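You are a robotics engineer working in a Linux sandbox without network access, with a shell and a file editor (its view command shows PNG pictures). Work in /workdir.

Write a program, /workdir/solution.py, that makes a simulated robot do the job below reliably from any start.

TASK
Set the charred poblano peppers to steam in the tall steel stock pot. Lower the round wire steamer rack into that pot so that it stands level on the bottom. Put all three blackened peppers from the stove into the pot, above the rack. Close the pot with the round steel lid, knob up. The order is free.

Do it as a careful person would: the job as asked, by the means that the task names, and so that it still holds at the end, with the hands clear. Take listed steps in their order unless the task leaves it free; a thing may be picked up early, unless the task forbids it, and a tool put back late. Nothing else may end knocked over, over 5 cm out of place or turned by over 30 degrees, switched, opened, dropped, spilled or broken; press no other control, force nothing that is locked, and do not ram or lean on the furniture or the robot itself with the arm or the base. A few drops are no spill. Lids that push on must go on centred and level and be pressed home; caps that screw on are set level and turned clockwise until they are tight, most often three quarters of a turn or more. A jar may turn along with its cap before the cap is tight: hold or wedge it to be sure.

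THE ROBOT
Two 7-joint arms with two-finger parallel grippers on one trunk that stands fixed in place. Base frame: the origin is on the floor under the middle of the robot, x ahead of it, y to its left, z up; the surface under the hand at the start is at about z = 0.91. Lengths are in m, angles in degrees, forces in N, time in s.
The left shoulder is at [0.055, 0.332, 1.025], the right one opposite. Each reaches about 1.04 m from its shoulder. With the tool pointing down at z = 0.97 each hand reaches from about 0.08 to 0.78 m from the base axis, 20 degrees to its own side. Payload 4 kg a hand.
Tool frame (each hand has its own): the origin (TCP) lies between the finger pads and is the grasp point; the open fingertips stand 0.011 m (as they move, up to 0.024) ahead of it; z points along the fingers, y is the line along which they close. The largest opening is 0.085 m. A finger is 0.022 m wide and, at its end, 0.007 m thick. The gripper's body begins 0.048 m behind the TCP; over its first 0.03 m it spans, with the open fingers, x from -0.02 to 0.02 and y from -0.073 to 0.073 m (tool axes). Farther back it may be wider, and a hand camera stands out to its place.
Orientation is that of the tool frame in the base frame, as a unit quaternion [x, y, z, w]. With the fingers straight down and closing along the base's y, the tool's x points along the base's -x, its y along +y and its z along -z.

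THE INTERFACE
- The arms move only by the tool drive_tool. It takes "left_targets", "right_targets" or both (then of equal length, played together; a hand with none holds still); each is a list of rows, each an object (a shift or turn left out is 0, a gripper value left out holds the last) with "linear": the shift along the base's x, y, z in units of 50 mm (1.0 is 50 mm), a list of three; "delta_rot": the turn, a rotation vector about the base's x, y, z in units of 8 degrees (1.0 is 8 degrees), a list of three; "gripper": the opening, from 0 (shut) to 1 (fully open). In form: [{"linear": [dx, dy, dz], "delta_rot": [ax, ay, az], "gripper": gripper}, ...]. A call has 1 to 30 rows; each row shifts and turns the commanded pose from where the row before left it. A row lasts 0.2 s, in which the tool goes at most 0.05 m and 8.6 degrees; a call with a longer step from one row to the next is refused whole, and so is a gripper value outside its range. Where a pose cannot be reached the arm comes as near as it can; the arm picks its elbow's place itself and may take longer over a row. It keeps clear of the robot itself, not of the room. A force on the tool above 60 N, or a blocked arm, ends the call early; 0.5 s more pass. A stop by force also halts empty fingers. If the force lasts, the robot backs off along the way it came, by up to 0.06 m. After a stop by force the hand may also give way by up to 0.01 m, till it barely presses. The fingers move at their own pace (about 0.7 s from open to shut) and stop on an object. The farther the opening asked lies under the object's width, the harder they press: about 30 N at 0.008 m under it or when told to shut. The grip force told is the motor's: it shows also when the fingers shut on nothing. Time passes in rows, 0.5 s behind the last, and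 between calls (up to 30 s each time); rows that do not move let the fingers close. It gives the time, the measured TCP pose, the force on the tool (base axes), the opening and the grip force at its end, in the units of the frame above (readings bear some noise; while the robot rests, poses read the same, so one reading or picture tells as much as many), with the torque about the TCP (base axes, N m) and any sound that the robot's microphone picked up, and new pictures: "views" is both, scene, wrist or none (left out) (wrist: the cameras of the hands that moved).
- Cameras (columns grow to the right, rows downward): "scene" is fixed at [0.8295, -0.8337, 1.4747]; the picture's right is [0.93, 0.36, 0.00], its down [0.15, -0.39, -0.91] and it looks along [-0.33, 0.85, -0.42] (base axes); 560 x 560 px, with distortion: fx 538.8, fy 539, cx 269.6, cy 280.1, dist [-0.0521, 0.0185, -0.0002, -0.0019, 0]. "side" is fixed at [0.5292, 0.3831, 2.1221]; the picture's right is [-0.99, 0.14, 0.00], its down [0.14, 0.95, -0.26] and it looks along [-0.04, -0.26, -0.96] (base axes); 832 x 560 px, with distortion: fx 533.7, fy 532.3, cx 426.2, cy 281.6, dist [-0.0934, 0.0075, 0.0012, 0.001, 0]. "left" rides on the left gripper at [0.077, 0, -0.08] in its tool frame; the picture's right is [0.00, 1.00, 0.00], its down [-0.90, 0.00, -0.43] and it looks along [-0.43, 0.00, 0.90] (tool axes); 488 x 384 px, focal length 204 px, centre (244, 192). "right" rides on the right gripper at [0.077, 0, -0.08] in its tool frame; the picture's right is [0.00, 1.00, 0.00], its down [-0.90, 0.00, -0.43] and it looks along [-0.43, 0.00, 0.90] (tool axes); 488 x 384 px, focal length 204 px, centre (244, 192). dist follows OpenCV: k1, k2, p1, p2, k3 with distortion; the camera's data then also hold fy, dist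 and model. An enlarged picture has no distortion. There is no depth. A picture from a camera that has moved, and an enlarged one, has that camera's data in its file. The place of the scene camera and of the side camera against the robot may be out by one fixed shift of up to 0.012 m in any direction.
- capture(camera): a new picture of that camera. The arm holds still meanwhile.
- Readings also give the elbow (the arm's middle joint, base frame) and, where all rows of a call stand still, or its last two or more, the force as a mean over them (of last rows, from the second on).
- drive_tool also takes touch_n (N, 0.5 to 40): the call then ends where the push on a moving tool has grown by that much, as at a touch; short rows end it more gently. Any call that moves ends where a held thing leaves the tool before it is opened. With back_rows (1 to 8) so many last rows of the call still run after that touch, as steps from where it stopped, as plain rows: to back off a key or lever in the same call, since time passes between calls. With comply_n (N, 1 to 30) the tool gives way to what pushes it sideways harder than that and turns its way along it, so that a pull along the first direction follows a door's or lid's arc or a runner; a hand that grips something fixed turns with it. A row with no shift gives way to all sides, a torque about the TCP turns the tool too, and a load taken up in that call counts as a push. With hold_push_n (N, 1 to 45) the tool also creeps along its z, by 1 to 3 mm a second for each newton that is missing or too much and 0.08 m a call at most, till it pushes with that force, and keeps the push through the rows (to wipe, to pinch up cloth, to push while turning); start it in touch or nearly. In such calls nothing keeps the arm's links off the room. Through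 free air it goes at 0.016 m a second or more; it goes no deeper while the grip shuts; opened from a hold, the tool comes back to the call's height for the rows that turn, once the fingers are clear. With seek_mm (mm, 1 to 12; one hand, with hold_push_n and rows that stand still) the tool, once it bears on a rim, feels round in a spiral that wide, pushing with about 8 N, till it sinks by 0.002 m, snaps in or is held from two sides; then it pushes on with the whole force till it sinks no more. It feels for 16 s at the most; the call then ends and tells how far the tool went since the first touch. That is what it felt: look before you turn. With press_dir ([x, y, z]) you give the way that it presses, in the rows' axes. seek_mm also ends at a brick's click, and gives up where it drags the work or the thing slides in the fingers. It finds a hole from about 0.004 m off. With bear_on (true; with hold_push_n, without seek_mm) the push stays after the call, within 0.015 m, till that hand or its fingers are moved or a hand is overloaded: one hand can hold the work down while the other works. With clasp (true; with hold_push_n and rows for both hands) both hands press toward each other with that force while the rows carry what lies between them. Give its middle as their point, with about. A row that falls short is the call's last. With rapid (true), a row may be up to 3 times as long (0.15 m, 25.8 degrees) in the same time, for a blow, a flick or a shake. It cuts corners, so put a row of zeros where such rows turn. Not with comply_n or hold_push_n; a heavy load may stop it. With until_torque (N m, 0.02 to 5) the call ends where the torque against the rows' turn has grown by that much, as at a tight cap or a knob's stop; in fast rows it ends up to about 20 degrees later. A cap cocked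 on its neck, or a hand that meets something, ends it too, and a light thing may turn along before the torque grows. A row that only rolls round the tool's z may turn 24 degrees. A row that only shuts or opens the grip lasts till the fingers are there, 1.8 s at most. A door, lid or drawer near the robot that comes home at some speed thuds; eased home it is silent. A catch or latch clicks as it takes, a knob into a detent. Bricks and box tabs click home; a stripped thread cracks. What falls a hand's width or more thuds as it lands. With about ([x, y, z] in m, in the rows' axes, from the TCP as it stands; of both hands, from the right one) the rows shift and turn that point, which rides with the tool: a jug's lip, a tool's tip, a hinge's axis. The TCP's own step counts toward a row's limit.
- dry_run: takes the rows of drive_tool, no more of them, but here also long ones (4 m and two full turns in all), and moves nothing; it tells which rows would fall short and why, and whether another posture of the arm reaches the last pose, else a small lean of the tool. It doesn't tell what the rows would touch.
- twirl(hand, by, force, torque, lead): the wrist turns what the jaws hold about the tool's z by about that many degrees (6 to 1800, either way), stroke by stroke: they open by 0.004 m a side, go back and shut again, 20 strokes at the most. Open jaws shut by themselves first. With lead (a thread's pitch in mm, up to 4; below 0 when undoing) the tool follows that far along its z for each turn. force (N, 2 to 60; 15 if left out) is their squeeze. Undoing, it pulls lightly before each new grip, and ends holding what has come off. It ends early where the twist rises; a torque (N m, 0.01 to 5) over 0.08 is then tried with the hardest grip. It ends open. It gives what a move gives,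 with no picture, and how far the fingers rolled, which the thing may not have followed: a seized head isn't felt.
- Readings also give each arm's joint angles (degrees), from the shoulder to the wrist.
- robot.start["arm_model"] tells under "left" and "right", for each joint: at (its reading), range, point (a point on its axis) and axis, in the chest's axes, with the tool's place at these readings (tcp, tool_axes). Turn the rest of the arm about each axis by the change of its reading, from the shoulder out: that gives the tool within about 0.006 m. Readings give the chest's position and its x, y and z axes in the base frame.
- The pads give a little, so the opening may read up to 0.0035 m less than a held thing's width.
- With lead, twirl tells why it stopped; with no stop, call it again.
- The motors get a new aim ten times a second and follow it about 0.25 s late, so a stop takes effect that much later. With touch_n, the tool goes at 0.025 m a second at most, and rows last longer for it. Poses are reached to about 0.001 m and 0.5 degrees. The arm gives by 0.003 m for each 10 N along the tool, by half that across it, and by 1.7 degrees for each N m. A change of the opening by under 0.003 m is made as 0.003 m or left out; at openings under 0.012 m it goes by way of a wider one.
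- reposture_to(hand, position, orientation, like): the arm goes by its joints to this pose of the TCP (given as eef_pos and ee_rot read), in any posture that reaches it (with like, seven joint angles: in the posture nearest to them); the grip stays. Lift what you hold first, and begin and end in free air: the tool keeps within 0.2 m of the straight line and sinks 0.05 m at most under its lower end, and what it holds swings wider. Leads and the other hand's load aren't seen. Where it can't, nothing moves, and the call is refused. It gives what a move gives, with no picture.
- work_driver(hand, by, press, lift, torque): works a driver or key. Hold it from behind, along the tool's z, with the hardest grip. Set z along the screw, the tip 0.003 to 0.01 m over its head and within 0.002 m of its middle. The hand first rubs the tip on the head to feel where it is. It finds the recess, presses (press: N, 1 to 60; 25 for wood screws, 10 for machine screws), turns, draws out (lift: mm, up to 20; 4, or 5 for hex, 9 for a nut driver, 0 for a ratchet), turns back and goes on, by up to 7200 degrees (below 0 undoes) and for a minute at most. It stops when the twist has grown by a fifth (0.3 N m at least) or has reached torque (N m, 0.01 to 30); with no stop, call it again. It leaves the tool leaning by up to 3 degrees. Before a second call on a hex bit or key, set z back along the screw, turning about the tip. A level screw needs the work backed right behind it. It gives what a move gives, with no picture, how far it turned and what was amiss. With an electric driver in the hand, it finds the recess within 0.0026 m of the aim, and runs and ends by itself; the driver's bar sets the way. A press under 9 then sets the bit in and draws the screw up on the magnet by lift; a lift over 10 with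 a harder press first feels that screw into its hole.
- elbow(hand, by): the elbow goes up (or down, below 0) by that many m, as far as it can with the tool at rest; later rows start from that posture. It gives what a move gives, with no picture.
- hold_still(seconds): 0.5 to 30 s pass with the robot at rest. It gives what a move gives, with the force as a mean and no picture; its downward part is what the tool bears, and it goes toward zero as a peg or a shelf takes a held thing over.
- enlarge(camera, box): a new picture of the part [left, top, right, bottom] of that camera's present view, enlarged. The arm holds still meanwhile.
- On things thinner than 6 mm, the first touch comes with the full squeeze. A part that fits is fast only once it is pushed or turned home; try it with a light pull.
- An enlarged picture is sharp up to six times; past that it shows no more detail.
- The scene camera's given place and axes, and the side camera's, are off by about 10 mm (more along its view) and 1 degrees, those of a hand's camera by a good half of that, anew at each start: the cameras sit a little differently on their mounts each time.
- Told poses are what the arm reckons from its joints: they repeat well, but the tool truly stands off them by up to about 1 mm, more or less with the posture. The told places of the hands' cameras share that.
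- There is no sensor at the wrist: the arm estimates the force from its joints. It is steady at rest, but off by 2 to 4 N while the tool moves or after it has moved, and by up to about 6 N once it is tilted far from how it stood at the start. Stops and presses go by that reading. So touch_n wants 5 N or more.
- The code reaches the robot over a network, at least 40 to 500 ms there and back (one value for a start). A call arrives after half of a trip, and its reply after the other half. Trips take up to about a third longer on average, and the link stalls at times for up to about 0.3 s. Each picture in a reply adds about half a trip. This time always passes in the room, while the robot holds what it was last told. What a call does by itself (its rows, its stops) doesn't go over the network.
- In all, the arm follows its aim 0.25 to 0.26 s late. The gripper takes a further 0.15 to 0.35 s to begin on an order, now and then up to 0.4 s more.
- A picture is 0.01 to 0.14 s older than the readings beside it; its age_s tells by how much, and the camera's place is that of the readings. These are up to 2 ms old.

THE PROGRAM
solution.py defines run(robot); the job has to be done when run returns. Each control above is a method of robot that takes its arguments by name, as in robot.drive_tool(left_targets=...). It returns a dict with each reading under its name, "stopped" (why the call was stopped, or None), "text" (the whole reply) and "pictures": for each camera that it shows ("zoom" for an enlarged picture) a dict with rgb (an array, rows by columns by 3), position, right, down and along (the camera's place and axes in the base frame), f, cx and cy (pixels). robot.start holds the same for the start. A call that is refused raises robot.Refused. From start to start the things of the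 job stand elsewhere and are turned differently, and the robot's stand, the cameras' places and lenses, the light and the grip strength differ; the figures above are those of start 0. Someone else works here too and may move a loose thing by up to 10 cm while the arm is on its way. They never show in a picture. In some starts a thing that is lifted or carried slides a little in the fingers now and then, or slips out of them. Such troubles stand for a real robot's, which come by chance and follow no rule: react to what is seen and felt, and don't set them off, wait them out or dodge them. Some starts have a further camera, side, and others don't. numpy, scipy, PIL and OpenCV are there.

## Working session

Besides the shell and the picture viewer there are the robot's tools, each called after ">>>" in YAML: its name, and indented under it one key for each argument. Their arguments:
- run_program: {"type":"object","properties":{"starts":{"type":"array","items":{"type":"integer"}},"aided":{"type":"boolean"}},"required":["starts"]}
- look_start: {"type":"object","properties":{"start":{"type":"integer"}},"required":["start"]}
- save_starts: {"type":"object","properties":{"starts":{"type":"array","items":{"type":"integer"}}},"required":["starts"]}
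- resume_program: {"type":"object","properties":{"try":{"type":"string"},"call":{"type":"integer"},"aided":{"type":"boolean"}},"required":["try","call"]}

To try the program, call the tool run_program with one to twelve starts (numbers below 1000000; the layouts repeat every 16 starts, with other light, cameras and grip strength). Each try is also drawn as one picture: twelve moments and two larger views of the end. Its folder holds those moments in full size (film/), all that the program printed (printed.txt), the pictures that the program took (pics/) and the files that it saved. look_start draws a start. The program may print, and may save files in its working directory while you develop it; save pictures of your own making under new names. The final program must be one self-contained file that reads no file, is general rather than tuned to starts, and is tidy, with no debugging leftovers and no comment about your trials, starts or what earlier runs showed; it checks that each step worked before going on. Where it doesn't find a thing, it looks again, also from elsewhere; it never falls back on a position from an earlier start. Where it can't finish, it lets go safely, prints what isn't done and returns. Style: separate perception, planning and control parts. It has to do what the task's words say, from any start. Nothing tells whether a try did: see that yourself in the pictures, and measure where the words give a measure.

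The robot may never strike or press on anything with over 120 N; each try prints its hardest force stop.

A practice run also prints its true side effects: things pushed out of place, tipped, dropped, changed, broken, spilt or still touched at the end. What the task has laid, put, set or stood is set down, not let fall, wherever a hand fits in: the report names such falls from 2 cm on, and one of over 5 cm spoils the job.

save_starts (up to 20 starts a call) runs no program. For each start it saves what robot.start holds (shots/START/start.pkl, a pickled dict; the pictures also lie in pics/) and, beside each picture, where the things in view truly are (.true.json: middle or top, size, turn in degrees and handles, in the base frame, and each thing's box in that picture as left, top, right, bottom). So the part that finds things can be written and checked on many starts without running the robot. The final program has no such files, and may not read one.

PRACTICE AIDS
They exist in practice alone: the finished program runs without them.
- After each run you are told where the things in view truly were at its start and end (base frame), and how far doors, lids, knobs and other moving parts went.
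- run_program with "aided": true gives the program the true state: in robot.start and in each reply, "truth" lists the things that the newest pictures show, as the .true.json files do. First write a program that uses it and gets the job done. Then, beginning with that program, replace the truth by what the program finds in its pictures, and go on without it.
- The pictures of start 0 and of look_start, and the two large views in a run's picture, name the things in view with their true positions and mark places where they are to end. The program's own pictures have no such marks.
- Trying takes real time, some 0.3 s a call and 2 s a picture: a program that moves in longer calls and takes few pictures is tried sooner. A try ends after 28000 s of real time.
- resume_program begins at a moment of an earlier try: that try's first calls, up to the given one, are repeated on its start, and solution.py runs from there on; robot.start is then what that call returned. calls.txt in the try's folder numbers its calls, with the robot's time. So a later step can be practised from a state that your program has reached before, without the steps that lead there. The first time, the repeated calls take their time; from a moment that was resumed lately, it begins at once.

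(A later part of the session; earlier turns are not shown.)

>>> run_program:
  starts: [3000,3001,3002,3003,3004,3005,3006,3007,3008,3009,3010,3011]

```text
start 3000: the program ran to its end; ended at 534 s after 331 calls; force stops 0; side effects: none; picture: runs/049_start3000/film.png
truly, at the start (base frame, m): steamer rack middle [0.831, 0.185, 0.931], turned 179.0 degrees; tamale pot top [0.551, -0.031, 0.918], turned -179.0 degrees; charred poblano pepper middle [0.651, -0.297, 0.968], turned 70.0 degrees; tamale pot middle [0.551, -0.03, 1.009], turned -179.0 degrees; charred poblano pepper middle [0.713, -0.265, 0.964], turned 73.0 degrees; charred poblano pepper middle [0.685, -0.384, 0.972], turned -144.0 degrees; tamale pot lid middle [0.543, 0.345, 0.942], turned -154.0 degrees; left rear burner knob middle [0.414, -0.305, 0.832], turned to 128.0 degrees (shut 0.0, open 170.0); left front burner knob middle [0.414, -0.195, 0.832], turned to 128.0 degrees (shut 0.0, open 170.0); burner cap middle [0.65, -0.325, 0.93], turned -90.0 degrees; oven dial middle [0.414, -0.5, 0.832], turned to 0.0 degrees (shut 0.0, open 270.0); burner grate middle [0.765, -0.325, 0.93], turned -90.0 degrees
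truly, at the end (base frame, m): steamer rack middle [0.552, -0.027, 0.937], turned 145.0 degrees; tamale pot top [0.551, -0.031, 0.918], turned -179.0 degrees; charred poblano pepper middle [0.509, -0.005, 0.974], turned -24.0 degrees; tamale pot middle [0.551, -0.03, 1.009], turned -179.0 degrees; charred poblano pepper middle [0.567, -0.074, 0.975], turned 63.0 degrees; charred poblano pepper middle [0.602, -0.008, 0.987], turned 137.0 degrees; tamale pot lid middle [0.551, -0.031, 1.127], turned 170.0 degrees; burner cap middle [0.65, -0.325, 0.93], turned -90.0 degrees; oven dial middle [0.414, -0.5, 0.832], turned to 0.0 degrees (shut 0.0, open 270.0); left rear burner knob middle [0.414, -0.305, 0.832], turned to 128.0 degrees (shut 0.0, open 170.0); tongs middle [0.507, 0.722, 0.927], turned 0.0 degrees; left front burner knob middle [0.414, -0.195, 0.832], turned to 128.0 degrees (shut 0.0, open 170.0); burner grate middle [0.765, -0.325, 0.93], turned -90.0 degrees; burner cap middle [0.65, -0.675, 0.93], turned -90.0 degrees
truly, parts that move: left rear burner knob turns from 0 (shut) to 170 (open) degrees: 128 at the start, 128 to 128 on the way, 128 at the end; left front burner knob turns from 0 (shut) to 170 (open) degrees: 128 at the start, 128 to 128 on the way, 128 at the end; oven dial turns from 0 (shut) to 270 (open) degrees: 0 at the start, 0 to 0 on the way, 0 at the end; top drawer slides from 0 (shut) to 475 (open) mm: 0 at the start, 0 to 0 on the way, 0 at the end; dial turns from 0 (shut) to 355 (open) degrees: 0 at the start, 0 to 0 on the way, 0 at the end
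Looking again, as the left arm stopped: stopped in row 6 (left hand): the held thing left the tool; the commanded pose is now the measured one.
The peppers lie on the rack in the pot, and the lid is on.

start 3001: the program ran to its end; ended at 516 s after 307 calls; force stops 0; side effects: none; picture: runs/049_start3001/film.png
truly, at the start (base frame, m): steamer rack middle [0.78, 0.17, 0.931], turned -90.0 degrees; tamale pot top [0.55, -0.03, 0.917], turned 0.0 degrees; charred poblano pepper middle [0.601, -0.347, 0.968], turned 70.0 degrees; tamale pot middle [0.55, -0.03, 1.008], turned 0.0 degrees; charred poblano pepper middle [0.663, -0.315, 0.964], turned 73.0 degrees; charred poblano pepper middle [0.635, -0.434, 0.972], turned -144.0 degrees; tamale pot lid middle [0.472, 0.3, 0.942], turned -62.0 degrees; left rear burner knob middle [0.364, -0.355, 0.832], turned to 128.0 degrees (shut 0.0, open 170.0); burner cap middle [0.6, -0.375, 0.93], turned -90.0 degrees; left front burner knob middle [0.364, -0.245, 0.832], turned to 128.0 degrees (shut 0.0, open 170.0); oven dial middle [0.364, -0.55, 0.832], turned to 0.0 degrees (shut 0.0, open 270.0); burner grate middle [0.715, -0.375, 0.93], turned -90.0 degrees; tongs middle [0.457, 0.672, 0.927], turned 0.0 degrees
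truly, at the end (base frame, m): steamer rack middle [0.549, -0.028, 0.936], turned -36.0 degrees; tamale pot top [0.55, -0.03, 0.917], turned 0.0 degrees; charred poblano pepper middle [0.506, -0.049, 0.973], turned 6.0 degrees; tamale pot middle [0.55, -0.03, 1.008], turned 0.0 degrees; charred poblano pepper middle [0.562, 0.011, 0.974], turned 30.0 degrees; charred poblano pepper middle [0.581, -0.045, 0.993], turned -180.0 degrees; tamale pot lid middle [0.55, -0.031, 1.126], turned -96.0 degrees; burner cap middle [0.6, -0.375, 0.93], turned -90.0 degrees; left rear burner knob middle [0.364, -0.355, 0.832], turned to 128.0 degrees (shut 0.0, open 170.0); tongs middle [0.457, 0.672, 0.927], turned 0.0 degrees; burner grate middle [0.715, -0.375, 0.93], turned -90.0 degrees; left front burner knob middle [0.364, -0.245, 0.832], turned to 128.0 degrees (shut 0.0, open 170.0)
truly, parts that move: left rear burner knob turns from 0 (shut) to 170 (open) degrees: 128 at the start, 128 to 128 on the way, 128 at the end; left front burner knob turns from 0 (shut) to 170 (open) degrees: 128 at the start, 128 to 128 on the way, 128 at the end; oven dial turns from 0 (shut) to 270 (open) degrees: 0 at the start, 0 to 0 on the way, 0 at the end; dial turns from 0 (shut) to 355 (open) degrees: 0 at the start, 0 to 0 on the way, 0 at the end; top drawer slides from 0 (shut) to 475 (open) mm: 0 at the start, 0 to 0 on the way, 0 at the end
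The peppers lie on the rack in the pot, and the lid is on.

start 3002: the program ran to its end; ended at 704 s after 347 calls; force stops 0; side effects: none; picture: runs/049_start3002/film.png
truly, at the start (base frame, m): steamer rack middle [0.767, 0.232, 0.931], turned 86.0 degrees; tamale pot top [0.55, -0.03, 0.917], turned 0.0 degrees; charred poblano pepper middle [0.601, -0.347, 0.968], turned 70.0 degrees; tamale pot middle [0.55, -0.03, 1.008], turned 0.0 degrees; charred poblano pepper middle [0.663, -0.315, 0.964], turned 73.0 degrees; charred poblano pepper middle [0.635, -0.434, 0.972], turned -144.0 degrees; tamale pot lid middle [0.462, 0.343, 0.942], turned -5.0 degrees; left rear burner knob middle [0.364, -0.355, 0.832], turned to 128.0 degrees (shut 0.0, open 170.0); burner cap middle [0.6, -0.375, 0.93], turned -90.0 degrees; left front burner knob middle [0.364, -0.245, 0.832], turned to 128.0 degrees (shut 0.0, open 170.0); oven dial middle [0.364, -0.55, 0.832], turned to 0.0 degrees (shut 0.0, open 270.0); burner grate middle [0.715, -0.375, 0.93], turned -90.0 degrees; tongs middle [0.457, 0.672, 0.927], turned 0.0 degrees
truly, at the end (base frame, m): steamer rack middle [0.55, -0.03, 0.936], turned 144.0 degrees; tamale pot top [0.55, -0.03, 0.917], turned 0.0 degrees; charred poblano pepper middle [0.506, -0.049, 0.973], turned 2.0 degrees; tamale pot middle [0.55, -0.03, 1.008], turned 0.0 degrees; charred poblano pepper middle [0.548, 0.006, 0.974], turned -52.0 degrees; charred poblano pepper middle [0.581, -0.048, 0.995], turned 176.0 degrees; tamale pot lid middle [0.55, -0.03, 1.126], turned -36.0 degrees; burner cap middle [0.6, -0.375, 0.93], turned -90.0 degrees; left rear burner knob middle [0.364, -0.355, 0.832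], turned to 128.0 degrees (shut 0.0, open 170.0); tongs middle [0.457, 0.672, 0.927], turned 0.0 degrees; burner grate middle [0.715, -0.375, 0.93], turned -90.0 degrees; left front burner knob middle [0.364, -0.245, 0.832], turned to 128.0 degrees (shut 0.0, open 170.0)
truly, parts that move: left rear burner knob turns from 0 (shut) to 170 (open) degrees: 128 at the start, 128 to 128 on the way, 128 at the end; left front burner knob turns from 0 (shut) to 170 (open) degrees: 128 at the start, 128 to 128 on the way, 128 at the end; oven dial turns from 0 (shut) to 270 (open) degrees: 0 at the start, 0 to 0 on the way, 0 at the end; dial turns from 0 (shut) to 355 (open) degrees: 0 at the start, 0 to 0 on the way, 0 at the end; top drawer slides from 0 (shut) to 475 (open) mm: 0 at the start, 0 to 0 on the way, 0 at the end; second drawer slides from 0 (shut) to 475 (open) mm: 0 at the start, 0 to 0 on the way, 0 at the end
Looking again, as the thing to take has moved.
The peppers lie on the rack in the pot, and the lid is on.

start 3003: the program ran to its end; ended at 578 s after 330 calls; force stops 0; side effects: none; picture: runs/049_start3003/film.png
truly, at the start (base frame, m): steamer rack middle [0.83, 0.27, 0.931], turned -90.0 degrees; tamale pot top [0.494, 0.052, 0.917], turned 87.0 degrees; charred poblano pepper middle [0.651, -0.247, 0.968], turned 70.0 degrees; tamale pot middle [0.494, 0.052, 1.008], turned 87.0 degrees; charred poblano pepper middle [0.713, -0.215, 0.964], turned 73.0 degrees; charred poblano pepper middle [0.685, -0.334, 0.972], turned -144.0 degrees; tamale pot lid middle [0.499, 0.411, 0.942], turned -15.0 degrees; left rear burner knob middle [0.414, -0.255, 0.832], turned to 128.0 degrees (shut 0.0, open 170.0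); oven dial middle [0.414, -0.45, 0.832], turned to 0.0 degrees (shut 0.0, open 270.0); burner cap middle [0.65, -0.275, 0.93], turned -90.0 degrees; left front burner knob middle [0.414, -0.145, 0.832], turned to 128.0 degrees (shut 0.0, open 170.0); right rear burner knob middle [0.414, -0.645, 0.832], turned to 128.0 degrees (shut 0.0, open 170.0); burner grate middle [0.765, -0.275, 0.93], turned -90.0 degrees; burner cap middle [0.65, -0.625, 0.93], turned -90.0 degrees
truly, at the end (base frame, m): steamer rack middle [0.489, 0.05, 0.936], turned -33.0 degrees; tamale pot top [0.494, 0.052, 0.917], turned 87.0 degrees; charred poblano pepper middle [0.449, 0.024, 0.973], turned 23.0 degrees; tamale pot middle [0.494, 0.052, 1.008], turned 87.0 degrees; charred poblano pepper middle [0.489, 0.088, 0.973], turned -43.0 degrees; charred poblano pepper middle [0.532, 0.035, 0.989], turned -132.0 degrees; tamale pot lid middle [0.495, 0.052, 1.126], turned -60.0 degrees; burner cap middle [0.65, -0.275, 0.93], turned -90.0 degrees; left rear burner knob middle [0.414, -0.255, 0.832], turned to 128.0 degrees (shut 0.0, open 170.0); burner cap middle [0.65, -0.625, 0.93], turned -90.0 degrees
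truly, parts that move: left rear burner knob turns from 0 (shut) to 170 (open) degrees: 128 at the start, 128 to 128 on the way, 128 at the end; oven dial turns from 0 (shut) to 270 (open) degrees: 0 at the start, 0 to 0 on the way, 0 at the end; left front burner knob turns from 0 (shut) to 170 (open) degrees: 128 at the start, 128 to 128 on the way, 128 at the end; right rear burner knob turns from 0 (shut) to 170 (open) degrees: 128 at the start, 128 to 128 on the way, 128 at the end; top drawer slides from 0 (shut) to 475 (open) mm: 0 at the start, 0 to 0 on the way, 0 at the end; dial turns from 0 (shut) to 355 (open) degrees: 0 at the start, 0 to 0 on the way, 0 at the end
The peppers lie on the rack in the pot, and the lid is on.

start 3004: the program ran to its end; ended at 556 s after 318 calls; force stops 0; side effects: none; picture: runs/049_start3004/film.png
truly, at the start (base frame, m): steamer rack middle [0.759, 0.347, 0.931], turned -87.0 degrees; tamale pot top [0.728, 0.011, 0.917], turned -13.0 degrees; charred poblano pepper middle [0.601, -0.297, 0.968], turned 70.0 degrees; tamale pot middle [0.728, 0.011, 1.008], turned -13.0 degrees; charred poblano pepper middle [0.663, -0.265, 0.964], turned 73.0 degrees; charred poblano pepper middle [0.635, -0.384, 0.972], turned -144.0 degrees; tamale pot lid middle [0.45, 0.317, 0.942], turned 1.0 degrees; left rear burner knob middle [0.364, -0.305, 0.832], turned to 128.0 degrees (shut 0.0, open 170.0); burner cap middle [0.6, -0.325, 0.93], turned -90.0 degrees; left front burner knob middle [0.364, -0.195, 0.832], turned to 128.0 degrees (shut 0.0, open 170.0); oven dial middle [0.364, -0.5, 0.832], turned to 0.0 degrees (shut 0.0, open 270.0); burner grate middle [0.715, -0.325, 0.93],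 turned -90.0 degrees; tongs middle [0.457, 0.722, 0.927], turned 0.0 degrees
truly, at the end (base frame, m): steamer rack middle [0.727, 0.003, 0.936], turned 172.0 degrees; tamale pot top [0.728, 0.011, 0.917], turned -13.0 degrees; charred poblano pepper middle [0.779, -0.015, 0.98], turned 141.0 degrees; tamale pot middle [0.728, 0.011, 1.008], turned -13.0 degrees; charred poblano pepper middle [0.714, 0.052, 0.973], turned -11.0 degrees; charred poblano pepper middle [0.747, 0.01, 1.008], turned -119.0 degrees; tamale pot lid middle [0.727, 0.012, 1.126], turned -17.0 degrees; burner cap middle [0.6, -0.325, 0.93], turned -90.0 degrees; left rear burner knob middle [0.364, -0.305, 0.832], turned to 128.0 degrees (shut 0.0, open 170.0); burner grate middle [0.715, -0.325, 0.93], turned -90.0 degrees; tongs middle [0.457, 0.722, 0.927], turned 0.0 degrees; burner cap middle [0.6, -0.675, 0.93], turned -90.0 degrees; left front burner knob middle [0.364, -0.195, 0.832], turned to 128.0 degrees (shut 0.0, open 170.0)
truly, parts that move: left rear burner knob turns from 0 (shut) to 170 (open) degrees: 128 at the start, 128 to 128 on the way, 128 at the end; left front burner knob turns from 0 (shut) to 170 (open) degrees: 128 at the start, 128 to 128 on the way, 128 at the end; oven dial turns from 0 (shut) to 270 (open) degrees: 0 at the start, 0 to 0 on the way, 0 at the end; top drawer slides from 0 (shut) to 475 (open) mm: 0 at the start, 0 to 0 on the way, 0 at the end; dial turns from 0 (shut) to 355 (open) degrees: 0 at the start, 0 to 0 on the way, 0 at the end; kitchen scale tare button slides from 0 (shut) to 2 (open) mm: -0 at the start, -0 to -0 on the way, -0 at the end
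Looking again, as the left arm stopped: stopped in row 7 (left hand): the held thing left the tool; the commanded pose is now the measured one.
The peppers lie on the rack in the pot, and the lid is on.

start 3005: the program ran to its end; ended at 516 s after 315 calls; force stops 0; side effects: none; picture: runs/049_start3005/film.png
truly, at the start (base frame, m): steamer rack middle [0.712, 0.274, 0.931], turned 174.0 degrees; tamale pot top [0.5, 0.02, 0.917], turned 0.0 degrees; charred poblano pepper middle [0.551, -0.297, 0.968], turned 70.0 degrees; tamale pot middle [0.5, 0.02, 1.008], turned 0.0 degrees; charred poblano pepper middle [0.613, -0.265, 0.964], turned 73.0 degrees; charred poblano pepper middle [0.585, -0.384, 0.972], turned -144.0 degrees; tamale pot lid middle [0.403, 0.324, 0.942], turned -98.0 degrees; burner cap middle [0.55, -0.325, 0.93], turned -90.0 degrees; left rear burner knob middle [0.314, -0.305, 0.832], turned to 128.0 degrees (shut 0.0, open 170.0); left front burner knob middle [0.314, -0.195, 0.832], turned to 128.0 degrees (shut 0.0, open 170.0); oven dial middle [0.314, -0.5, 0.832], turned to 0.0 degrees (shut 0.0, open 270.0); burner grate middle [0.665, -0.325, 0.93], turned -90.0 degrees; burner cap middle [0.55, -0.675, 0.93], turned -90.0 degrees; tongs middle [0.407, 0.722, 0.927], turned 0.0 degrees; top drawer middle [0.528, 0.115, 0.78], slid to 0.0 (shut 0.0, open 0.475); spoon rest middle [0.703, -0.508, 0.924], turned -1.0 degrees
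truly, at the end (base frame, m): steamer rack middle [0.499, 0.02, 0.936], turned 145.0 degrees; tamale pot top [0.5, 0.02, 0.917], turned 0.0 degrees; charred poblano pepper middle [0.464, -0.008, 0.973], turned 14.0 degrees; tamale pot middle [0.5, 0.02, 1.008], turned 0.0 degrees; charred poblano pepper middle [0.512, 0.059, 0.974], turned 54.0 degrees; charred poblano pepper middle [0.489, 0.016, 1.013], turned -94.0 degrees; tamale pot lid middle [0.501, 0.02, 1.127], turned -132.0 degrees; burner cap middle [0.55, -0.325, 0.93], turned -90.0 degrees; burner grate middle [0.665, -0.325, 0.93], turned -90.0 degrees; burner cap middle [0.55, -0.675, 0.93], turned -90.0 degrees; left rear burner knob middle [0.314, -0.305, 0.832], turned to 128.0 degrees (shut 0.0, open 170.0); tongs middle [0.407, 0.722, 0.927], turned 0.0 degrees; spoon rest middle [0.703, -0.508, 0.924], turned -1.0 degrees; left front burner knob middle [0.314, -0.195, 0.832], turned to 128.0 degrees (shut 0.0, open 170.0); burner grate middle [0.665, -0.675, 0.93], turned -90.0 degrees; raw poblano pepper middle [0.705, 0.639, 0.942], turned -170.0 degrees
truly, parts that move: left rear burner knob turns from 0 (shut) to 170 (open) degrees: 128 at the start, 128 to 128 on the way, 128 at the end; left front burner knob turns from 0 (shut) to 170 (open) degrees: 128 at the start, 128 to 128 on the way, 128 at the end; oven dial turns from 0 (shut) to 270 (open) degrees: 0 at the start, 0 to 0 on the way, 0 at the end; top drawer slides from 0 (shut) to 475 (open) mm: 0 at the start, 0 to 0 on the way, 0 at the end; dial turns from 0 (shut) to 355 (open) degrees: 0 at the start, 0 to 0 on the way, 0 at the end
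The peppers lie on the rack in the pot, and the lid is on.

start 3006: the program ran to its end; ended at 516 s after 310 calls; force stops 0; side effects: none; picture: runs/049_start3006/film.png
truly, at the start (base frame, m): steamer rack middle [0.828, 0.136, 0.931], turned 102.0 degrees; tamale pot top [0.528, 0.028, 0.918], turned 176.0 degrees; charred poblano pepper middle [0.651, -0.247, 0.968], turned 70.0 degrees; tamale pot middle [0.528, 0.029, 1.008], turned 176.0 degrees; charred poblano pepper middle [0.713, -0.215, 0.964], turned 73.0 degrees; charred poblano pepper middle [0.685, -0.334, 0.972], turned -144.0 degrees; tamale pot lid middle [0.506, 0.427, 0.942], turned -174.0 degrees; left rear burner knob middle [0.414, -0.255, 0.832], turned to 128.0 degrees (shut 0.0, open 170.0); oven dial middle [0.414, -0.45, 0.832], turned to 0.0 degrees (shut 0.0, open 270.0); burner cap middle [0.65, -0.275, 0.93], turned -90.0 degrees; left front burner knob middle [0.414, -0.145, 0.832], turned to 128.0 degrees (shut 0.0, open 170.0); right rear burner knob middle [0.414, -0.645, 0.832], turned to 128.0 degrees (shut 0.0, open 170.0); burner grate middle [0.765, -0.275, 0.93], turned -90.0 degrees; burner cap middle [0.65, -0.625, 0.93], turned -90.0 degrees
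truly, at the end (base frame, m): steamer rack middle [0.528, 0.03, 0.937], turned 148.0 degrees; tamale pot top [0.528, 0.028, 0.918], turned 176.0 degrees; charred poblano pepper middle [0.514, -0.017, 0.974], turned 58.0 degrees; tamale pot middle [0.528, 0.029, 1.008], turned 176.0 degrees; charred poblano pepper middle [0.509, 0.068, 0.974], turned -16.0 degrees; charred poblano pepper middle [0.561, 0.028, 0.997], turned 132.0 degrees; tamale pot lid middle [0.527, 0.028, 1.127], turned 142.0 degrees; oven dial middle [0.414, -0.45, 0.832], turned to 0.0 degrees (shut 0.0, open 270.0); burner cap middle [0.65, -0.275, 0.93], turned -90.0 degrees; left rear burner knob middle [0.414, -0.255, 0.832], turned to 128.0 degrees (shut 0.0, open 170.0); burner cap middle [0.65, -0.625, 0.93], turned -90.0 degrees; right rear burner knob middle [0.414, -0.645, 0.832], turned to 128.0 degrees (shut 0.0, open 170.0)
truly, parts that move: left rear burner knob turns from 0 (shut) to 170 (open) degrees: 128 at the start, 128 to 128 on the way, 128 at the end; oven dial turns from 0 (shut) to 270 (open) degrees: 0 at the start, 0 to 0 on the way, 0 at the end; left front burner knob turns from 0 (shut) to 170 (open) degrees: 128 at the start, 128 to 128 on the way, 128 at the end; right rear burner knob turns from 0 (shut) to 170 (open) degrees: 128 at the start, 128 to 128 on the way, 128 at the end; top drawer slides from 0 (shut) to 475 (open) mm: 0 at the start, 0 to 0 on the way, 0 at the end; dial turns from 0 (shut) to 355 (open) degrees: 0 at the start, 0 to 0 on the way, 0 at the end; second drawer slides from 0 (shut) to 475 (open) mm: 0 at the start, 0 to 0 on the way, 0 at the end
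The peppers lie on the rack in the pot, and the lid is on.

start 3007: the program ran to its end; ended at 487 s after 301 calls; force stops 0; side effects: chile was dropped, not set down; charred poblano pepper was let fall 20 cm into its place; picture: runs/049_start3007/film.png
truly, at the start (base frame, m): steamer rack middle [0.73, 0.17, 0.931], turned -90.0 degrees; tamale pot top [0.5, -0.03, 0.917], turned 0.0 degrees; charred poblano pepper middle [0.551, -0.347, 0.968], turned 70.0 degrees; tamale pot middle [0.5, -0.03, 1.008], turned 0.0 degrees; charred poblano pepper middle [0.613, -0.315, 0.964], turned 73.0 degrees; charred poblano pepper middle [0.585, -0.434, 0.972], turned -144.0 degrees; tamale pot lid middle [0.412, 0.285, 0.942], turned 130.0 degrees; burner cap middle [0.55, -0.375, 0.93], turned -90.0 degrees; left rear burner knob middle [0.314, -0.355, 0.832], turned to 128.0 degrees (shut 0.0, open 170.0); left front burner knob middle [0.314, -0.245, 0.832], turned to 128.0 degrees (shut 0.0, open 170.0); burner grate middle [0.665, -0.375, 0.93], turned -90.0 degrees; oven dial middle [0.314, -0.55, 0.832], turned to 0.0 degrees (shut 0.0, open 270.0); tongs middle [0.407, 0.672, 0.927], turned 0.0 degrees
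truly, at the end (base frame, m): steamer rack middle [0.5, -0.03, 0.936], turned -39.0 degrees; tamale pot top [0.5, -0.03, 0.917], turned 0.0 degrees; charred poblano pepper middle [0.45, -0.053, 0.973], turned -36.0 degrees; tamale pot middle [0.5, -0.03, 1.008], turned 0.0 degrees; charred poblano pepper middle [0.484, 0.016, 0.974], turned -82.0 degrees; charred poblano pepper middle [0.538, -0.053, 0.975], turned 103.0 degrees; tamale pot lid middle [0.5, -0.031, 1.127], turned 98.0 degrees; burner cap middle [0.55, -0.375, 0.93], turned -90.0 degrees; burner grate middle [0.665, -0.375, 0.93], turned -90.0 degrees; tongs middle [0.407, 0.672, 0.927], turned 0.0 degrees; left rear burner knob middle [0.314, -0.355, 0.832], turned to 128.0 degrees (shut 0.0, open 170.0); left front burner knob middle [0.314, -0.245, 0.832], turned to 128.0 degrees (shut 0.0, open 170.0); raw poblano pepper middle [0.705, 0.589, 0.942], turned -170.0 degrees; burner cap middle [0.55, -0.725, 0.93], turned -90.0 degrees; spoon rest middle [0.703, -0.558, 0.924], turned -1.0 degrees; raw poblano pepper middle [0.689, 0.642, 0.941], turned 11.0 degrees
truly, parts that move: left rear burner knob turns from 0 (shut) to 170 (open) degrees: 128 at the start, 128 to 128 on the way, 128 at the end; left front burner knob turns from 0 (shut) to 170 (open) degrees: 128 at the start, 128 to 128 on the way, 128 at the end; oven dial turns from 0 (shut) to 270 (open) degrees: 0 at the start, 0 to 0 on the way, 0 at the end; dial turns from 0 (shut) to 355 (open) degrees: 0 at the start, 0 to 0 on the way, 0 at the end; top drawer slides from 0 (shut) to 475 (open) mm: 0 at the start, 0 to 0 on the way, 0 at the end; second drawer slides from 0 (shut) to 475 (open) mm: 0 at the start, 0 to 0 on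 the way, 0 at the end
Looking again, as the right arm stopped: stopped in row 1 (right hand): the held thing left the tool; the commanded pose is now the measured one.
The peppers lie on the rack in the pot, and the lid is on.

start 3008: the program ran to its end; ended at 540 s after 295 calls; force stops 0; side effects: none; picture: runs/049_start3008/film.png
truly, at the start (base frame, m): steamer rack middle [0.73, 0.27, 0.931], turned -90.0 degrees; tamale pot top [0.5, 0.07, 0.917], turned 0.0 degrees; charred poblano pepper middle [0.551, -0.247, 0.968], turned 70.0 degrees; tamale pot middle [0.5, 0.07, 1.008], turned 0.0 degrees; charred poblano pepper middle [0.613, -0.215, 0.964], turned 73.0 degrees; charred poblano pepper middle [0.585, -0.334, 0.972], turned -144.0 degrees; tamale pot lid middle [0.449, 0.434, 0.942], turned 178.0 degrees; burner cap middle [0.55, -0.275, 0.93], turned -90.0 degrees; left rear burner knob middle [0.314, -0.255, 0.832], turned to 128.0 degrees (shut 0.0, open 170.0); oven dial middle [0.314, -0.45, 0.832], turned to 0.0 degrees (shut 0.0, open 270.0); burner grate middle [0.665, -0.275, 0.93], turned -90.0 degrees; left front burner knob middle [0.314, -0.145, 0.832], turned to 128.0 degrees (shut 0.0, open 170.0); burner cap middle [0.55, -0.625, 0.93], turned -90.0 degrees; top drawer middle [0.528, 0.165, 0.78], slid to 0.0 (shut 0.0, open 0.475); spoon rest middle [0.703, -0.458, 0.924], turned -1.0 degrees; right rear burner knob middle [0.314, -0.645, 0.832], turned to 128.0 degrees (shut 0.0, open 170.0)
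truly, at the end (base frame, m): steamer rack middle [0.499, 0.072, 0.936], turned 149.0 degrees; tamale pot top [0.5, 0.07, 0.917], turned 0.0 degrees; charred poblano pepper middle [0.457, 0.043, 0.973], turned 33.0 degrees; tamale pot middle [0.5, 0.07, 1.008], turned 0.0 degrees; charred poblano pepper middle [0.551, 0.059, 0.974], turned 132.0 degrees; charred poblano pepper middle [0.495, 0.11, 0.987], turned -153.0 degrees; tamale pot lid middle [0.501, 0.07, 1.126], turned 133.0 degrees; burner cap middle [0.55, -0.275, 0.93], turned -90.0 degrees; burner cap middle [0.55, -0.625, 0.93], turned -90.0 degrees; burner grate middle [0.665, -0.275, 0.93], turned -90.0 degrees; oven dial middle [0.314, -0.45, 0.832], turned to 0.0 degrees (shut 0.0, open 270.0); left rear burner knob middle [0.314, -0.255, 0.832], turned to 128.0 degrees (shut 0.0, open 170.0); burner grate middle [0.665, -0.625, 0.93], turned -90.0 degrees; spoon rest middle [0.703, -0.458, 0.924], turned -1.0 degrees
truly, parts that move: left rear burner knob turns from 0 (shut) to 170 (open) degrees: 128 at the start, 128 to 128 on the way, 128 at the end; oven dial turns from 0 (shut) to 270 (open) degrees: 0 at the start, 0 to 0 on the way, 0 at the end; left front burner knob turns from 0 (shut) to 170 (open) degrees: 128 at the start, 128 to 128 on the way, 128 at the end; top drawer slides from 0 (shut) to 475 (open) mm: 0 at the start, 0 to 0 on the way, 0 at the end; right rear burner knob turns from 0 (shut) to 170 (open) degrees: 128 at the start, 128 to 128 on the way, 128 at the end; dial turns from 0 (shut) to 355 (open) degrees: 0 at the start, 0 to 0 on the way, 0 at the end
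The peppers lie on the rack in the pot, and the lid is on.

start 3009: the program ran to its end; ended at 512 s after 315 calls; force stops 0; side effects: none; picture: runs/049_start3009/film.png
truly, at the start (base frame, m): steamer rack middle [0.809, 0.208, 0.931], turned 88.0 degrees; tamale pot top [0.498, 0.065, 0.917], turned 76.0 degrees; charred poblano pepper middle [0.601, -0.297, 0.968], turned 70.0 degrees; tamale pot middle [0.498, 0.065, 1.008], turned 76.0 degrees; charred poblano pepper middle [0.663, -0.265, 0.964], turned 73.0 degrees; charred poblano pepper middle [0.635, -0.384, 0.972], turned -144.0 degrees; tamale pot lid middle [0.451, 0.419, 0.942], turned -95.0 degrees; left rear burner knob middle [0.364, -0.305, 0.832], turned to 128.0 degrees (shut 0.0, open 170.0); burner cap middle [0.6, -0.325, 0.93], turned -90.0 degrees; left front burner knob middle [0.364, -0.195, 0.832], turned to 128.0 degrees (shut 0.0, open 170.0); oven dial middle [0.364, -0.5, 0.832], turned to 0.0 degrees (shut 0.0, open 270.0); burner grate middle [0.715, -0.325, 0.93], turned -90.0 degrees; tongs middle [0.457, 0.722, 0.927], turned 0.0 degrees
truly, at the end (base frame, m): steamer rack middle [0.497, 0.066, 0.936], turned 149.0 degrees; tamale pot top [0.498, 0.065, 0.917], turned 76.0 degrees; charred poblano pepper middle [0.453, 0.041, 0.973], turned 26.0 degrees; tamale pot middle [0.498, 0.065, 1.008], turned 76.0 degrees; charred poblano pepper middle [0.511, 0.101, 0.974], turned -56.0 degrees; charred poblano pepper middle [0.519, 0.037, 0.997], turned 161.0 degrees; tamale pot lid middle [0.499, 0.064, 1.126], turned -137.0 degrees; burner cap middle [0.6, -0.325, 0.93], turned -90.0 degrees; left rear burner knob middle [0.364, -0.305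, 0.832], turned to 128.0 degrees (shut 0.0, open 170.0); burner grate middle [0.715, -0.325, 0.93], turned -90.0 degrees; tongs middle [0.457, 0.722, 0.927], turned 0.0 degrees; burner cap middle [0.6, -0.675, 0.93], turned -90.0 degrees; left front burner knob middle [0.364, -0.195, 0.832], turned to 128.0 degrees (shut 0.0, open 170.0)
truly, parts that move: left rear burner knob turns from 0 (shut) to 170 (open) degrees: 128 at the start, 128 to 128 on the way, 128 at the end; left front burner knob turns from 0 (shut) to 170 (open) degrees: 128 at the start, 128 to 128 on the way, 128 at the end; oven dial turns from 0 (shut) to 270 (open) degrees: 0 at the start, 0 to 0 on the way, 0 at the end; top drawer slides from 0 (shut) to 475 (open) mm: 0 at the start, 0 to 0 on the way, 0 at the end; dial turns from 0 (shut) to 355 (open) degrees: 0 at the start, 0 to 0 on the way, 0 at the end
The peppers lie on the rack in the pot, and the lid is on.

start 3010: the program ran to its end; ended at 499 s after 295 calls; force stops 0; side effects: none; picture: runs/049_start3010/film.png
truly, at the start (base frame, m): steamer rack middle [0.73, 0.22, 0.931], turned -90.0 degrees; tamale pot top [0.5, 0.02, 0.917], turned 0.0 degrees; charred poblano pepper middle [0.551, -0.297, 0.968], turned 70.0 degrees; tamale pot middle [0.5, 0.02, 1.008], turned 0.0 degrees; charred poblano pepper middle [0.613, -0.265, 0.964], turned 73.0 degrees; charred poblano pepper middle [0.585, -0.384, 0.972], turned -144.0 degrees; tamale pot lid middle [0.44, 0.323, 0.942], turned -154.0 degrees; burner cap middle [0.55, -0.325, 0.93], turned -90.0 degrees; left rear burner knob middle [0.314, -0.305, 0.832], turned to 128.0 degrees (shut 0.0, open 170.0); left front burner knob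 middle [0.314, -0.195, 0.832], turned to 128.0 degrees (shut 0.0, open 170.0); oven dial middle [0.314, -0.5, 0.832], turned to 0.0 degrees (shut 0.0, open 270.0); burner grate middle [0.665, -0.325, 0.93], turned -90.0 degrees; burner cap middle [0.55, -0.675, 0.93], turned -90.0 degrees; tongs middle [0.407, 0.722, 0.927], turned 0.0 degrees; top drawer middle [0.528, 0.115, 0.78], slid to 0.0 (shut 0.0, open 0.475); spoon rest middle [0.703, -0.508, 0.924], turned -1.0 degrees
truly, at the end (base frame, m): steamer rack middle [0.499, 0.019, 0.936], turned -35.0 degrees; tamale pot top [0.5, 0.02, 0.917], turned 0.0 degrees; charred poblano pepper middle [0.487, -0.026, 0.973], turned 52.0 degrees; tamale pot middle [0.5, 0.02, 1.008], turned 0.0 degrees; charred poblano pepper middle [0.469, 0.042, 0.974], turned -4.0 degrees; charred poblano pepper middle [0.528, 0.027, 0.997], turned -138.0 degrees; tamale pot lid middle [0.501, 0.02, 1.126], turned 172.0 degrees; burner cap middle [0.55, -0.325, 0.93], turned -90.0 degrees; burner grate middle [0.665, -0.325, 0.93], turned -90.0 degrees; oven dial middle [0.314, -0.5, 0.832], turned to 0.0 degrees (shut 0.0, open 270.0); left rear burner knob middle [0.314, -0.305, 0.832], turned to 128.0 degrees (shut 0.0, open 170.0); burner cap middle [0.55, -0.675, 0.93], turned -90.0 degrees; tongs middle [0.407, 0.722, 0.927], turned 0.0 degrees; spoon rest middle [0.703, -0.508, 0.924], turned -1.0 degrees; left front burner knob middle [0.314, -0.195, 0.832], turned to 128.0 degrees (shut 0.0, open 170.0); burner grate middle [0.665, -0.675, 0.93], turned -90.0 degrees
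truly, parts that move: left rear burner knob turns from 0 (shut) to 170 (open) degrees: 128 at the start, 128 to 128 on the way, 128 at the end; left front burner knob turns from 0 (shut) to 170 (open) degrees: 128 at the start, 128 to 128 on the way, 128 at the end; oven dial turns from 0 (shut) to 270 (open) degrees: 0 at the start, 0 to 0 on the way, 0 at the end; top drawer slides from 0 (shut) to 475 (open) mm: 0 at the start, 0 to 0 on the way, 0 at the end; dial turns from 0 (shut) to 355 (open) degrees: 0 at the start, 0 to 0 on the way, 0 at the end; second drawer slides from 0 (shut) to 475 (open) mm: 0 at the start, 0 to 0 on the way, 0 at the end
The peppers lie on the rack in the pot, and the lid is on.

start 3011: the program ran to its end; ended at 519 s after 313 calls; force stops 0; side effects: none; picture: runs/049_start3011/film.png
truly, at the start (base frame, m): steamer rack middle [0.78, 0.17, 0.931], turned -90.0 degrees; tamale pot top [0.55, -0.03, 0.917], turned 0.0 degrees; charred poblano pepper middle [0.601, -0.347, 0.968], turned 70.0 degrees; tamale pot middle [0.55, -0.03, 1.008], turned 0.0 degrees; charred poblano pepper middle [0.663, -0.315, 0.964], turned 73.0 degrees; charred poblano pepper middle [0.635, -0.434, 0.972], turned -144.0 degrees; tamale pot lid middle [0.507, 0.282, 0.942], turned 161.0 degrees; left rear burner knob middle [0.364, -0.355, 0.832], turned to 128.0 degrees (shut 0.0, open 170.0); burner cap middle [0.6, -0.375, 0.93], turned -90.0 degrees; left front burner knob middle [0.364, -0.245, 0.832], turned to 128.0 degrees (shut 0.0, open 170.0); oven dial middle [0.364, -0.55, 0.832], turned to 0.0 degrees (shut 0.0, open 270.0); burner grate middle [0.715, -0.375, 0.93], turned -90.0 degrees; tongs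 middle [0.457, 0.672, 0.927], turned 0.0 degrees
truly, at the end (base frame, m): steamer rack middle [0.551, -0.03, 0.936], turned -35.0 degrees; tamale pot top [0.55, -0.03, 0.917], turned 0.0 degrees; charred poblano pepper middle [0.497, -0.048, 0.973], turned 5.0 degrees; tamale pot middle [0.55, -0.03, 1.008], turned 0.0 degrees; charred poblano pepper middle [0.547, 0.01, 0.974], turned -53.0 degrees; charred poblano pepper middle [0.572, -0.05, 0.996], turned 169.0 degrees; tamale pot lid middle [0.55, -0.03, 1.126], turned 131.0 degrees; burner cap middle [0.6, -0.375, 0.93], turned -90.0 degrees; tongs middle [0.457, 0.672, 0.927], turned 0.0 degrees; oven dial middle [0.364, -0.55, 0.832], turned to 0.0 degrees (shut 0.0, open 270.0); burner grate middle [0.715, -0.375, 0.93], turned -90.0 degrees; left front burner knob middle [0.364, -0.245, 0.832], turned to 128.0 degrees (shut 0.0, open 170.0)
truly, parts that move: left rear burner knob turns from 0 (shut) to 170 (open) degrees: 128 at the start, 128 to 128 on the way, 128 at the end; left front burner knob turns from 0 (shut) to 170 (open) degrees: 128 at the start, 128 to 128 on the way, 128 at the end; oven dial turns from 0 (shut) to 270 (open) degrees: 0 at the start, 0 to 0 on the way, 0 at the end; dial turns from 0 (shut) to 355 (open) degrees: 0 at the start, 0 to 0 on the way, 0 at the end
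The peppers lie on the rack in the pot, and the lid is on.
```

```bash
cd /workdir/runs/049_start3007; sed -n 205,262p calls.txt | tr '\n' ';' | sed 's/ s drive_tool//g'; ls pics | tr '\n' ' ' | tail -c 900; cat /workdir/dev/parts/24_plans.py
```

```text
205 342.7 s enlarge;206 343.5;207 343.6 s enlarge;208 344.5;209 344.8 s enlarge;210 345.6;211 345.7 s enlarge;212 346.6;213 346.7 s enlarge;214 347.6;215 347.6 s enlarge;216 352.7;217 352.8 s enlarge;218 353.8;219 353.9 s enlarge;220 355.0;221 355.1 s enlarge;222 356.1;223 356.2 s enlarge;224 357.2;225 357.3 s enlarge;226 358.4;227 358.5 s enlarge;228 359.5;229 359.6 s enlarge;230 362.5;231 365.7;232 371.3;233 371.4 s capture;234 374.1;235 375.5;236 376.8;237 377.4;238 379.2;239 380.0;240 380.8;241 381.6;242 382.4;243 383.2;244 384.5;245 385.7;246 387.5;247 394.1;248 396.7;249 404.0;250 404.1 s capture;251 406.4;252 407.1;253 407.9;254 408.7;255 410.1;256 411.5;257 412.8;258 413.9;259 416.9;260 419.9;261 420.0 s enlarge;262 421.0; 203_right.json 203_right.png 222_right.json 222_right.png 236_zoom.json 236_zoom.png 238_zoom.json 238_zoom.png 240_zoom.json 240_zoom.png 242_zoom.json 242_zoom.png 244_zoom.json 244_zoom.png 246_zoom.json 246_zoom.png 248_zoom.json 248_zoom.png 250_zoom.json 250_zoom.png 252_zoom.json 252_zoom.png 254_zoom.json 254_zoom.png 256_zoom.json 256_zoom.png 258_zoom.json 258_zoom.png 260_zoom.json 260_zoom.png 262_zoom.json 262_zoom.png 265_zoom.json 265_zoom.png 269_right.json 269_right.png 288_right.json 288_right.png 299_zoom.json 299_zoom.png 301_zoom.json 301_zoom.png 303_zoom.json 303_zoom.png 305_zoom.json 305_zoom.png 307_zoom.json 307_zoom.png 309_zoom.json 309_zoom.png 312_zoom.json 312_zoom.png 314_zoom.json 314_zoom.png 317_zoom.json 317_zoom.png 319_zoom.json 319_zoom.png 323_left.json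 323_left.png 330_left.json 330_left.png 331_zoom.json 331_zoom.png 341_zoom.json 341_zoom.png 

def plan_rack_landing(reach, held, pot):
    """The cost and the pose of standing the held rack in the pot."""
    hull, plans = hand_hull(RACK_OPENING), []
    for turn in range(-120, 121, 10):
        level = pose_for(held, at(pot.pos, POT_FLOOR + RACK_HEIGHT), reach.heading(pot.pos) + turn)
        pose = reach.fit(level)
        cost = (shortfall(room_inside(pot, pose.carry(hull)), 0.022, 0.009) + (turn / 200) ** 2
                + np.sum((pose.lean - level.lean) ** 2) / 4 + reach.extra_lean(level.at_height(RIM_Z + 0.06)) / 20)
        plans.append((cost, pose))
    return min(plans, key=lambda plan: plan[0])


def rack_pinches(reach, rack, pot, skew):
    """The reachable pinches on the three middle rods that lean across them by skew at most."""
    hull = hand_hull(RACK_OPENING)
    for yaw in both_ways(reach, rack.pos, bearing(rack.axes[:, 0])):
        for back, along in lattice(np.arange(-0.012, 0.025, 0.006), range(0, 29, 2)):
            pos = rack.pos - at(back * unit(yaw), -0.005)
            poses = (Pose(pos, yaw, (along, side)) for side in sorted(range(-skew, skew + 1), key=abs))
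            pose = next((pose for pose in poses if reach.extra_lean(pose) == 0), None)
            if pose is not None:
                cost = ((back / 0.03) ** 2 + (pose.lean[1] / 10) ** 2 + (along / 30) ** 2
                        + shortfall(room_outside(pot, pose.carry(hull)), 0.015, 0.005))
                yield Grasp(cost, pose, RACK_OPENING, 2 * ROD_PITCH + 0.003, spread=0.0065)


def plan_rack_pinch(reach, rack, pot):
    """A pinch square to the rods, so that the rack cannot roll, that also fits into the pot; or None."""
    plans = [grasp._replace(cost=grasp.cost + plan_rack_landing(reach, rack.held_by(grasp.pose), pot)[0])
             for grasp in rack_pinches(reach, rack, pot, skew=4)]
    return min((grasp for grasp in plans if grasp.cost < 6), key=lambda grasp: grasp.cost, default=None)


def plan_rack_turn(reach, rack, pot):
    """A pinch, and the pose that then turns the rack on the spot so that its rods point more at the arm."""
    hull, heading, plans = hand_hull(RACK_OPENING), reach.heading(rack.pos), []
    for grasp in rack_pinches(reach, rack, pot, skew=30):
        for yaw in np.linspace(grasp.pose.yaw, heading, 12)[1:]:
            turned = pose_for(rack.held_by(grasp.pose), rack.pos, yaw)
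            if reach.extra_lean(turned) > 0 or room_outside(pot, turned.carry(hull)) < 0.01:
                break
            plans.append((grasp.cost + ((yaw - heading) / 25) ** 2, grasp, turned))
    if not plans:
        raise Trouble("the rack is out of reach")
    return min(plans, key=lambda plan: plan[0])[1:]


def plan_knob_pinch(reach, lid, pot):
    """A pinch on the lid's knob, leaning as the hand will have to over the pot."""
    lean = reach.extra_lean(Pose(at(pot.pos, TRAVEL_Z + 0.01), 0))
    pos, hull, plans = lid.pos + (KNOB_RISE + 0.005) * lid.axes[:, 2], hand_hull(FULL_OPENING), []
    for turn in range(-90, 91, 10):
        level = Pose(pos, reach.heading(pos) + turn, (lean, 0))
        if reach.extra_lean(level) == 0:
            cost = (turn / 90) ** 2 + shortfall(room_outside(pot, level.carry(hull)), 0.02, 0.005)
            plans.append(Grasp(cost, level, 0.07, 2 * KNOB_RADIUS))
    if not plans:
        raise Trouble("the lid is out of reach")
    return min(plans, key=lambda grasp: grasp.cost)


def plan_pepper_pinch(reach, peppers, pot, failed):
    """The pepper that is easiest to take, and the pinch for it."""
    plans = []
    for pepper in peppers:
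        for grasp in pinches(pepper, failed)[:20]:
            for yaw in both_ways(reach, grasp.pose.pos, grasp.pose.yaw):
                upright = Pose(grasp.pose.pos, yaw)
                lean = reach.extra_lean(upright)
                if lean < 30:
                    pose = reach.fit(upright)
                    cost = (grasp.cost + ((yaw - reach.heading(pose.pos)) / 200) ** 2 + (lean / 15) ** 2
                            + shortfall(room_outside(pot, pose.carry(hand_hull(grasp.opening))), 0.015, 0.005))
                    plans.append((pepper, grasp._replace(cost=cost, pose=pose)))
    if not plans:
        raise Trouble("no way to grip a pepper")
    return min(plans, key=lambda plan: plan[1].cost)


def plan_pepper_landing(reach, underside, opening, pot, contents, leave_room, margin):
    """The pose that lays a held pepper lowest in the pot, with a margin to the wall."""
    offsets = lattice(*[np.arange(-0.07, 0.071, 0.007)] * 2, [0])
    places = offsets[np.linalg.norm(offsets, axis=1) < 0.07, None] + at(pot.pos, 0)
    hull = hand_hull(opening)
    tips = lattice((-0.011, 0, 0.011), np.outer((-1, 1), opening / 2 + np.array([0, 0.007])), [fingertip_lead(opening)])

    def resting_height(points):
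        ground = contents.relief.read(contents.ground, points[..., :2] + contents.pot.pos[:2] - pot.pos[:2])
        return np.max(np.maximum(ground, RACK_TOP) - points[..., 2], axis=1)

    plans = []
    for turn, along, side in lattice(range(-105, 106, 15), (0, 8, 16), (-16, -8, 0, 8, 16)):
        pose = reach.fit(Pose(at(pot.pos, RACK_TOP + 0.03), reach.heading(pot.pos) + turn, (along, side)))
        body = places + underside @ pose.axes.T
        lying = resting_height(body)
        z = np.maximum(lying, resting_height(places + tips @ pose.axes.T))
        pos = places + z[:, None, None] * [0, 0, 1]
        middle = np.linalg.norm(body.mean(axis=1)[:, :2] - pot.pos[:2], axis=1)
        cost = ((lying + np.mean(body[..., 2], axis=1) - RACK_TOP) / 0.01 + (z - lying) / 0.005
                + shortfall(room_inside(pot, pos + hull @ pose.axes.T), margin, 0.004)
                + shortfall(room_inside(pot, body), margin, 0.004)
                + np.sum((pose.lean / 20) ** 2) + (turn / 200) ** 2 - leave_room * middle / 0.015)
        plans.append((cost.min(), pose.to(pos[cost.argmin(), 0])))
    for _, pose in sorted(plans, key=lambda plan: plan[0]):
        way = [reach.fit(start.at_height(z)) for start in (pose, pose.backed_off(0.035))
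               for z in np.arange(start.pos[2], RIM_Z, 0.02)]
        if all(room_inside(pot, step.carry(hull)) > 0.005 for step in way):
            return pose
    raise Trouble("no room for the hand in the pot")
```

```bash
cd /workdir; python - <<'E'
import cv2, numpy as np
d='runs/049_start3007/pics/'
ims=[cv2.imread(d+n) for n in ('265_zoom.png','269_right.png')]
print([i.shape for i in ims])
ims=[cv2.resize(i,(int(i.shape[1]*384/i.shape[0]),384)) for i in ims]
im=np.hstack(ims); im=(255*(im/255.)**0.7).astype(np.uint8)
cv2.imwrite('/tmp/a.png',im)
E
cat > solution.py <<'E'
def run(robot):
    def show(r):
        t = [t for t in robot.capture(camera='right')['truth'] if t['name'].startswith('charred') and t['size'][1] > 0.08]
        print(r['clock'], r['right_eef_pos'], r['right_ee_rot'], r['right_gripper_width'], r['right_grasp_force'], [(x['centre'], x['yaw'], x['tilt']) for x in t])
    show(robot.start)
    for k in range(3):
        show(robot.hold_still(seconds=4))
E
```

```text
[(384, 488, 3), (384, 488, 3)]
```

View /tmp/a.png

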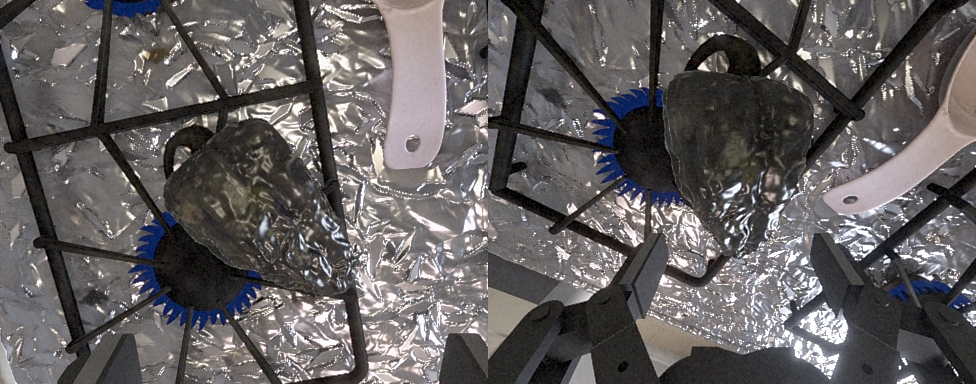

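>>> resume_program:
  try: "049_start3007"
  call: 248
  aided: true

```text
start 3007: the program ran to its end; ended at 411 s after 7 calls; force stops 0; side effects: chile is still touched; picture: runs/050_start3007/film.png
truly, at the start (base frame, m): steamer rack middle [0.73, 0.17, 0.931], turned -90.0 degrees; tamale pot top [0.5, -0.03, 0.917], turned 0.0 degrees; charred poblano pepper middle [0.551, -0.347, 0.968], turned 70.0 degrees; tamale pot middle [0.5, -0.03, 1.008], turned 0.0 degrees; charred poblano pepper middle [0.613, -0.315, 0.964], turned 73.0 degrees; charred poblano pepper middle [0.585, -0.434, 0.972], turned -144.0 degrees; tamale pot lid middle [0.412, 0.285, 0.942], turned 130.0 degrees; burner cap middle [0.55, -0.375, 0.93], turned -90.0 degrees; left rear burner knob middle [0.314, -0.355, 0.832], turned to 128.0 degrees (shut 0.0, open 170.0); left front burner knob middle [0.314, -0.245, 0.832], turned to 128.0 degrees (shut 0.0, open 170.0); burner grate middle [0.665, -0.375, 0.93], turned -90.0 degrees; oven dial middle [0.314, -0.55, 0.832], turned to 0.0 degrees (shut 0.0, open 270.0); tongs middle [0.407, 0.672, 0.927], turned 0.0 degrees
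truly, at the end (base frame, m): steamer rack middle [0.5, -0.03, 0.936], turned -39.0 degrees; tamale pot top [0.5, -0.03, 0.917], turned 0.0 degrees; charred poblano pepper middle [0.455, -0.045, 0.973], turned -17.0 degrees; tamale pot middle [0.5, -0.03, 1.008], turned 0.0 degrees; charred poblano pepper middle [0.487, 0.013, 0.974], turned -66.0 degrees; charred poblano pepper middle [0.585, -0.434, 1.201], turned -144.0 degrees; tamale pot lid middle [0.412, 0.285, 0.942], turned 130.0 degrees; burner cap middle [0.55, -0.375, 0.93], turned -90.0 degrees; burner grate middle [0.665, -0.375, 0.93], turned -90.0 degrees; spoon rest middle [0.703, -0.558, 0.924], turned -1.0 degrees; burner cap middle [0.78, -0.375, 0.93], turned -90.0 degrees; tongs middle [0.407, 0.672, 0.927], turned 0.0 degrees; burner cap middle [0.55, -0.725, 0.93], turned -90.0 degrees; burner grate middle [0.665, -0.725, 0.93], turned -90.0 degrees; raw poblano pepper middle [0.705, 0.589, 0.942], turned -170.0 degrees; burner cap middle [0.78, -0.725, 0.93], turned -90.0 degrees
truly, parts that move: left rear burner knob turns from 0 (shut) to 170 (open) degrees: 128 at the start, 128 to 128 on the way, 128 at the end; left front burner knob turns from 0 (shut) to 170 (open) degrees: 128 at the start, 128 to 128 on the way, 128 at the end; oven dial turns from 0 (shut) to 270 (open) degrees: 0 at the start, 0 to 0 on the way, 0 at the end; dial turns from 0 (shut) to 355 (open) degrees: 0 at the start, 0 to 0 on the way, 0 at the end; top drawer slides from 0 (shut) to 475 (open) mm: 0 at the start, 0 to 0 on the way, 0 at the end; second drawer slides from 0 (shut) to 475 (open) mm: 0 at the start, 0 to 0 on the way, 0 at the end
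396.7 [0.5586, -0.4517, 1.1993] [0.955, 0.297, 0.008, 0.002] 0.068 26.4 [([0.585, -0.433, 1.202], -144.0, 1)]
401.4 [0.5587, -0.4521, 1.1992] [0.955, 0.297, 0.008, 0.002] 0.068 26.1 [([0.585, -0.434, 1.202], -144.0, 1)]
406.2 [0.5587, -0.4521, 1.1992] [0.955, 0.297, 0.008, 0.002] 0.068 25.2 [([0.585, -0.434, 1.202], -144.0, 1)]
410.9 [0.5587, -0.4521, 1.1992] [0.955, 0.297, 0.008, 0.002] 0.068 26.2 [([0.585, -0.434, 1.201], -144.0, 1)]
```

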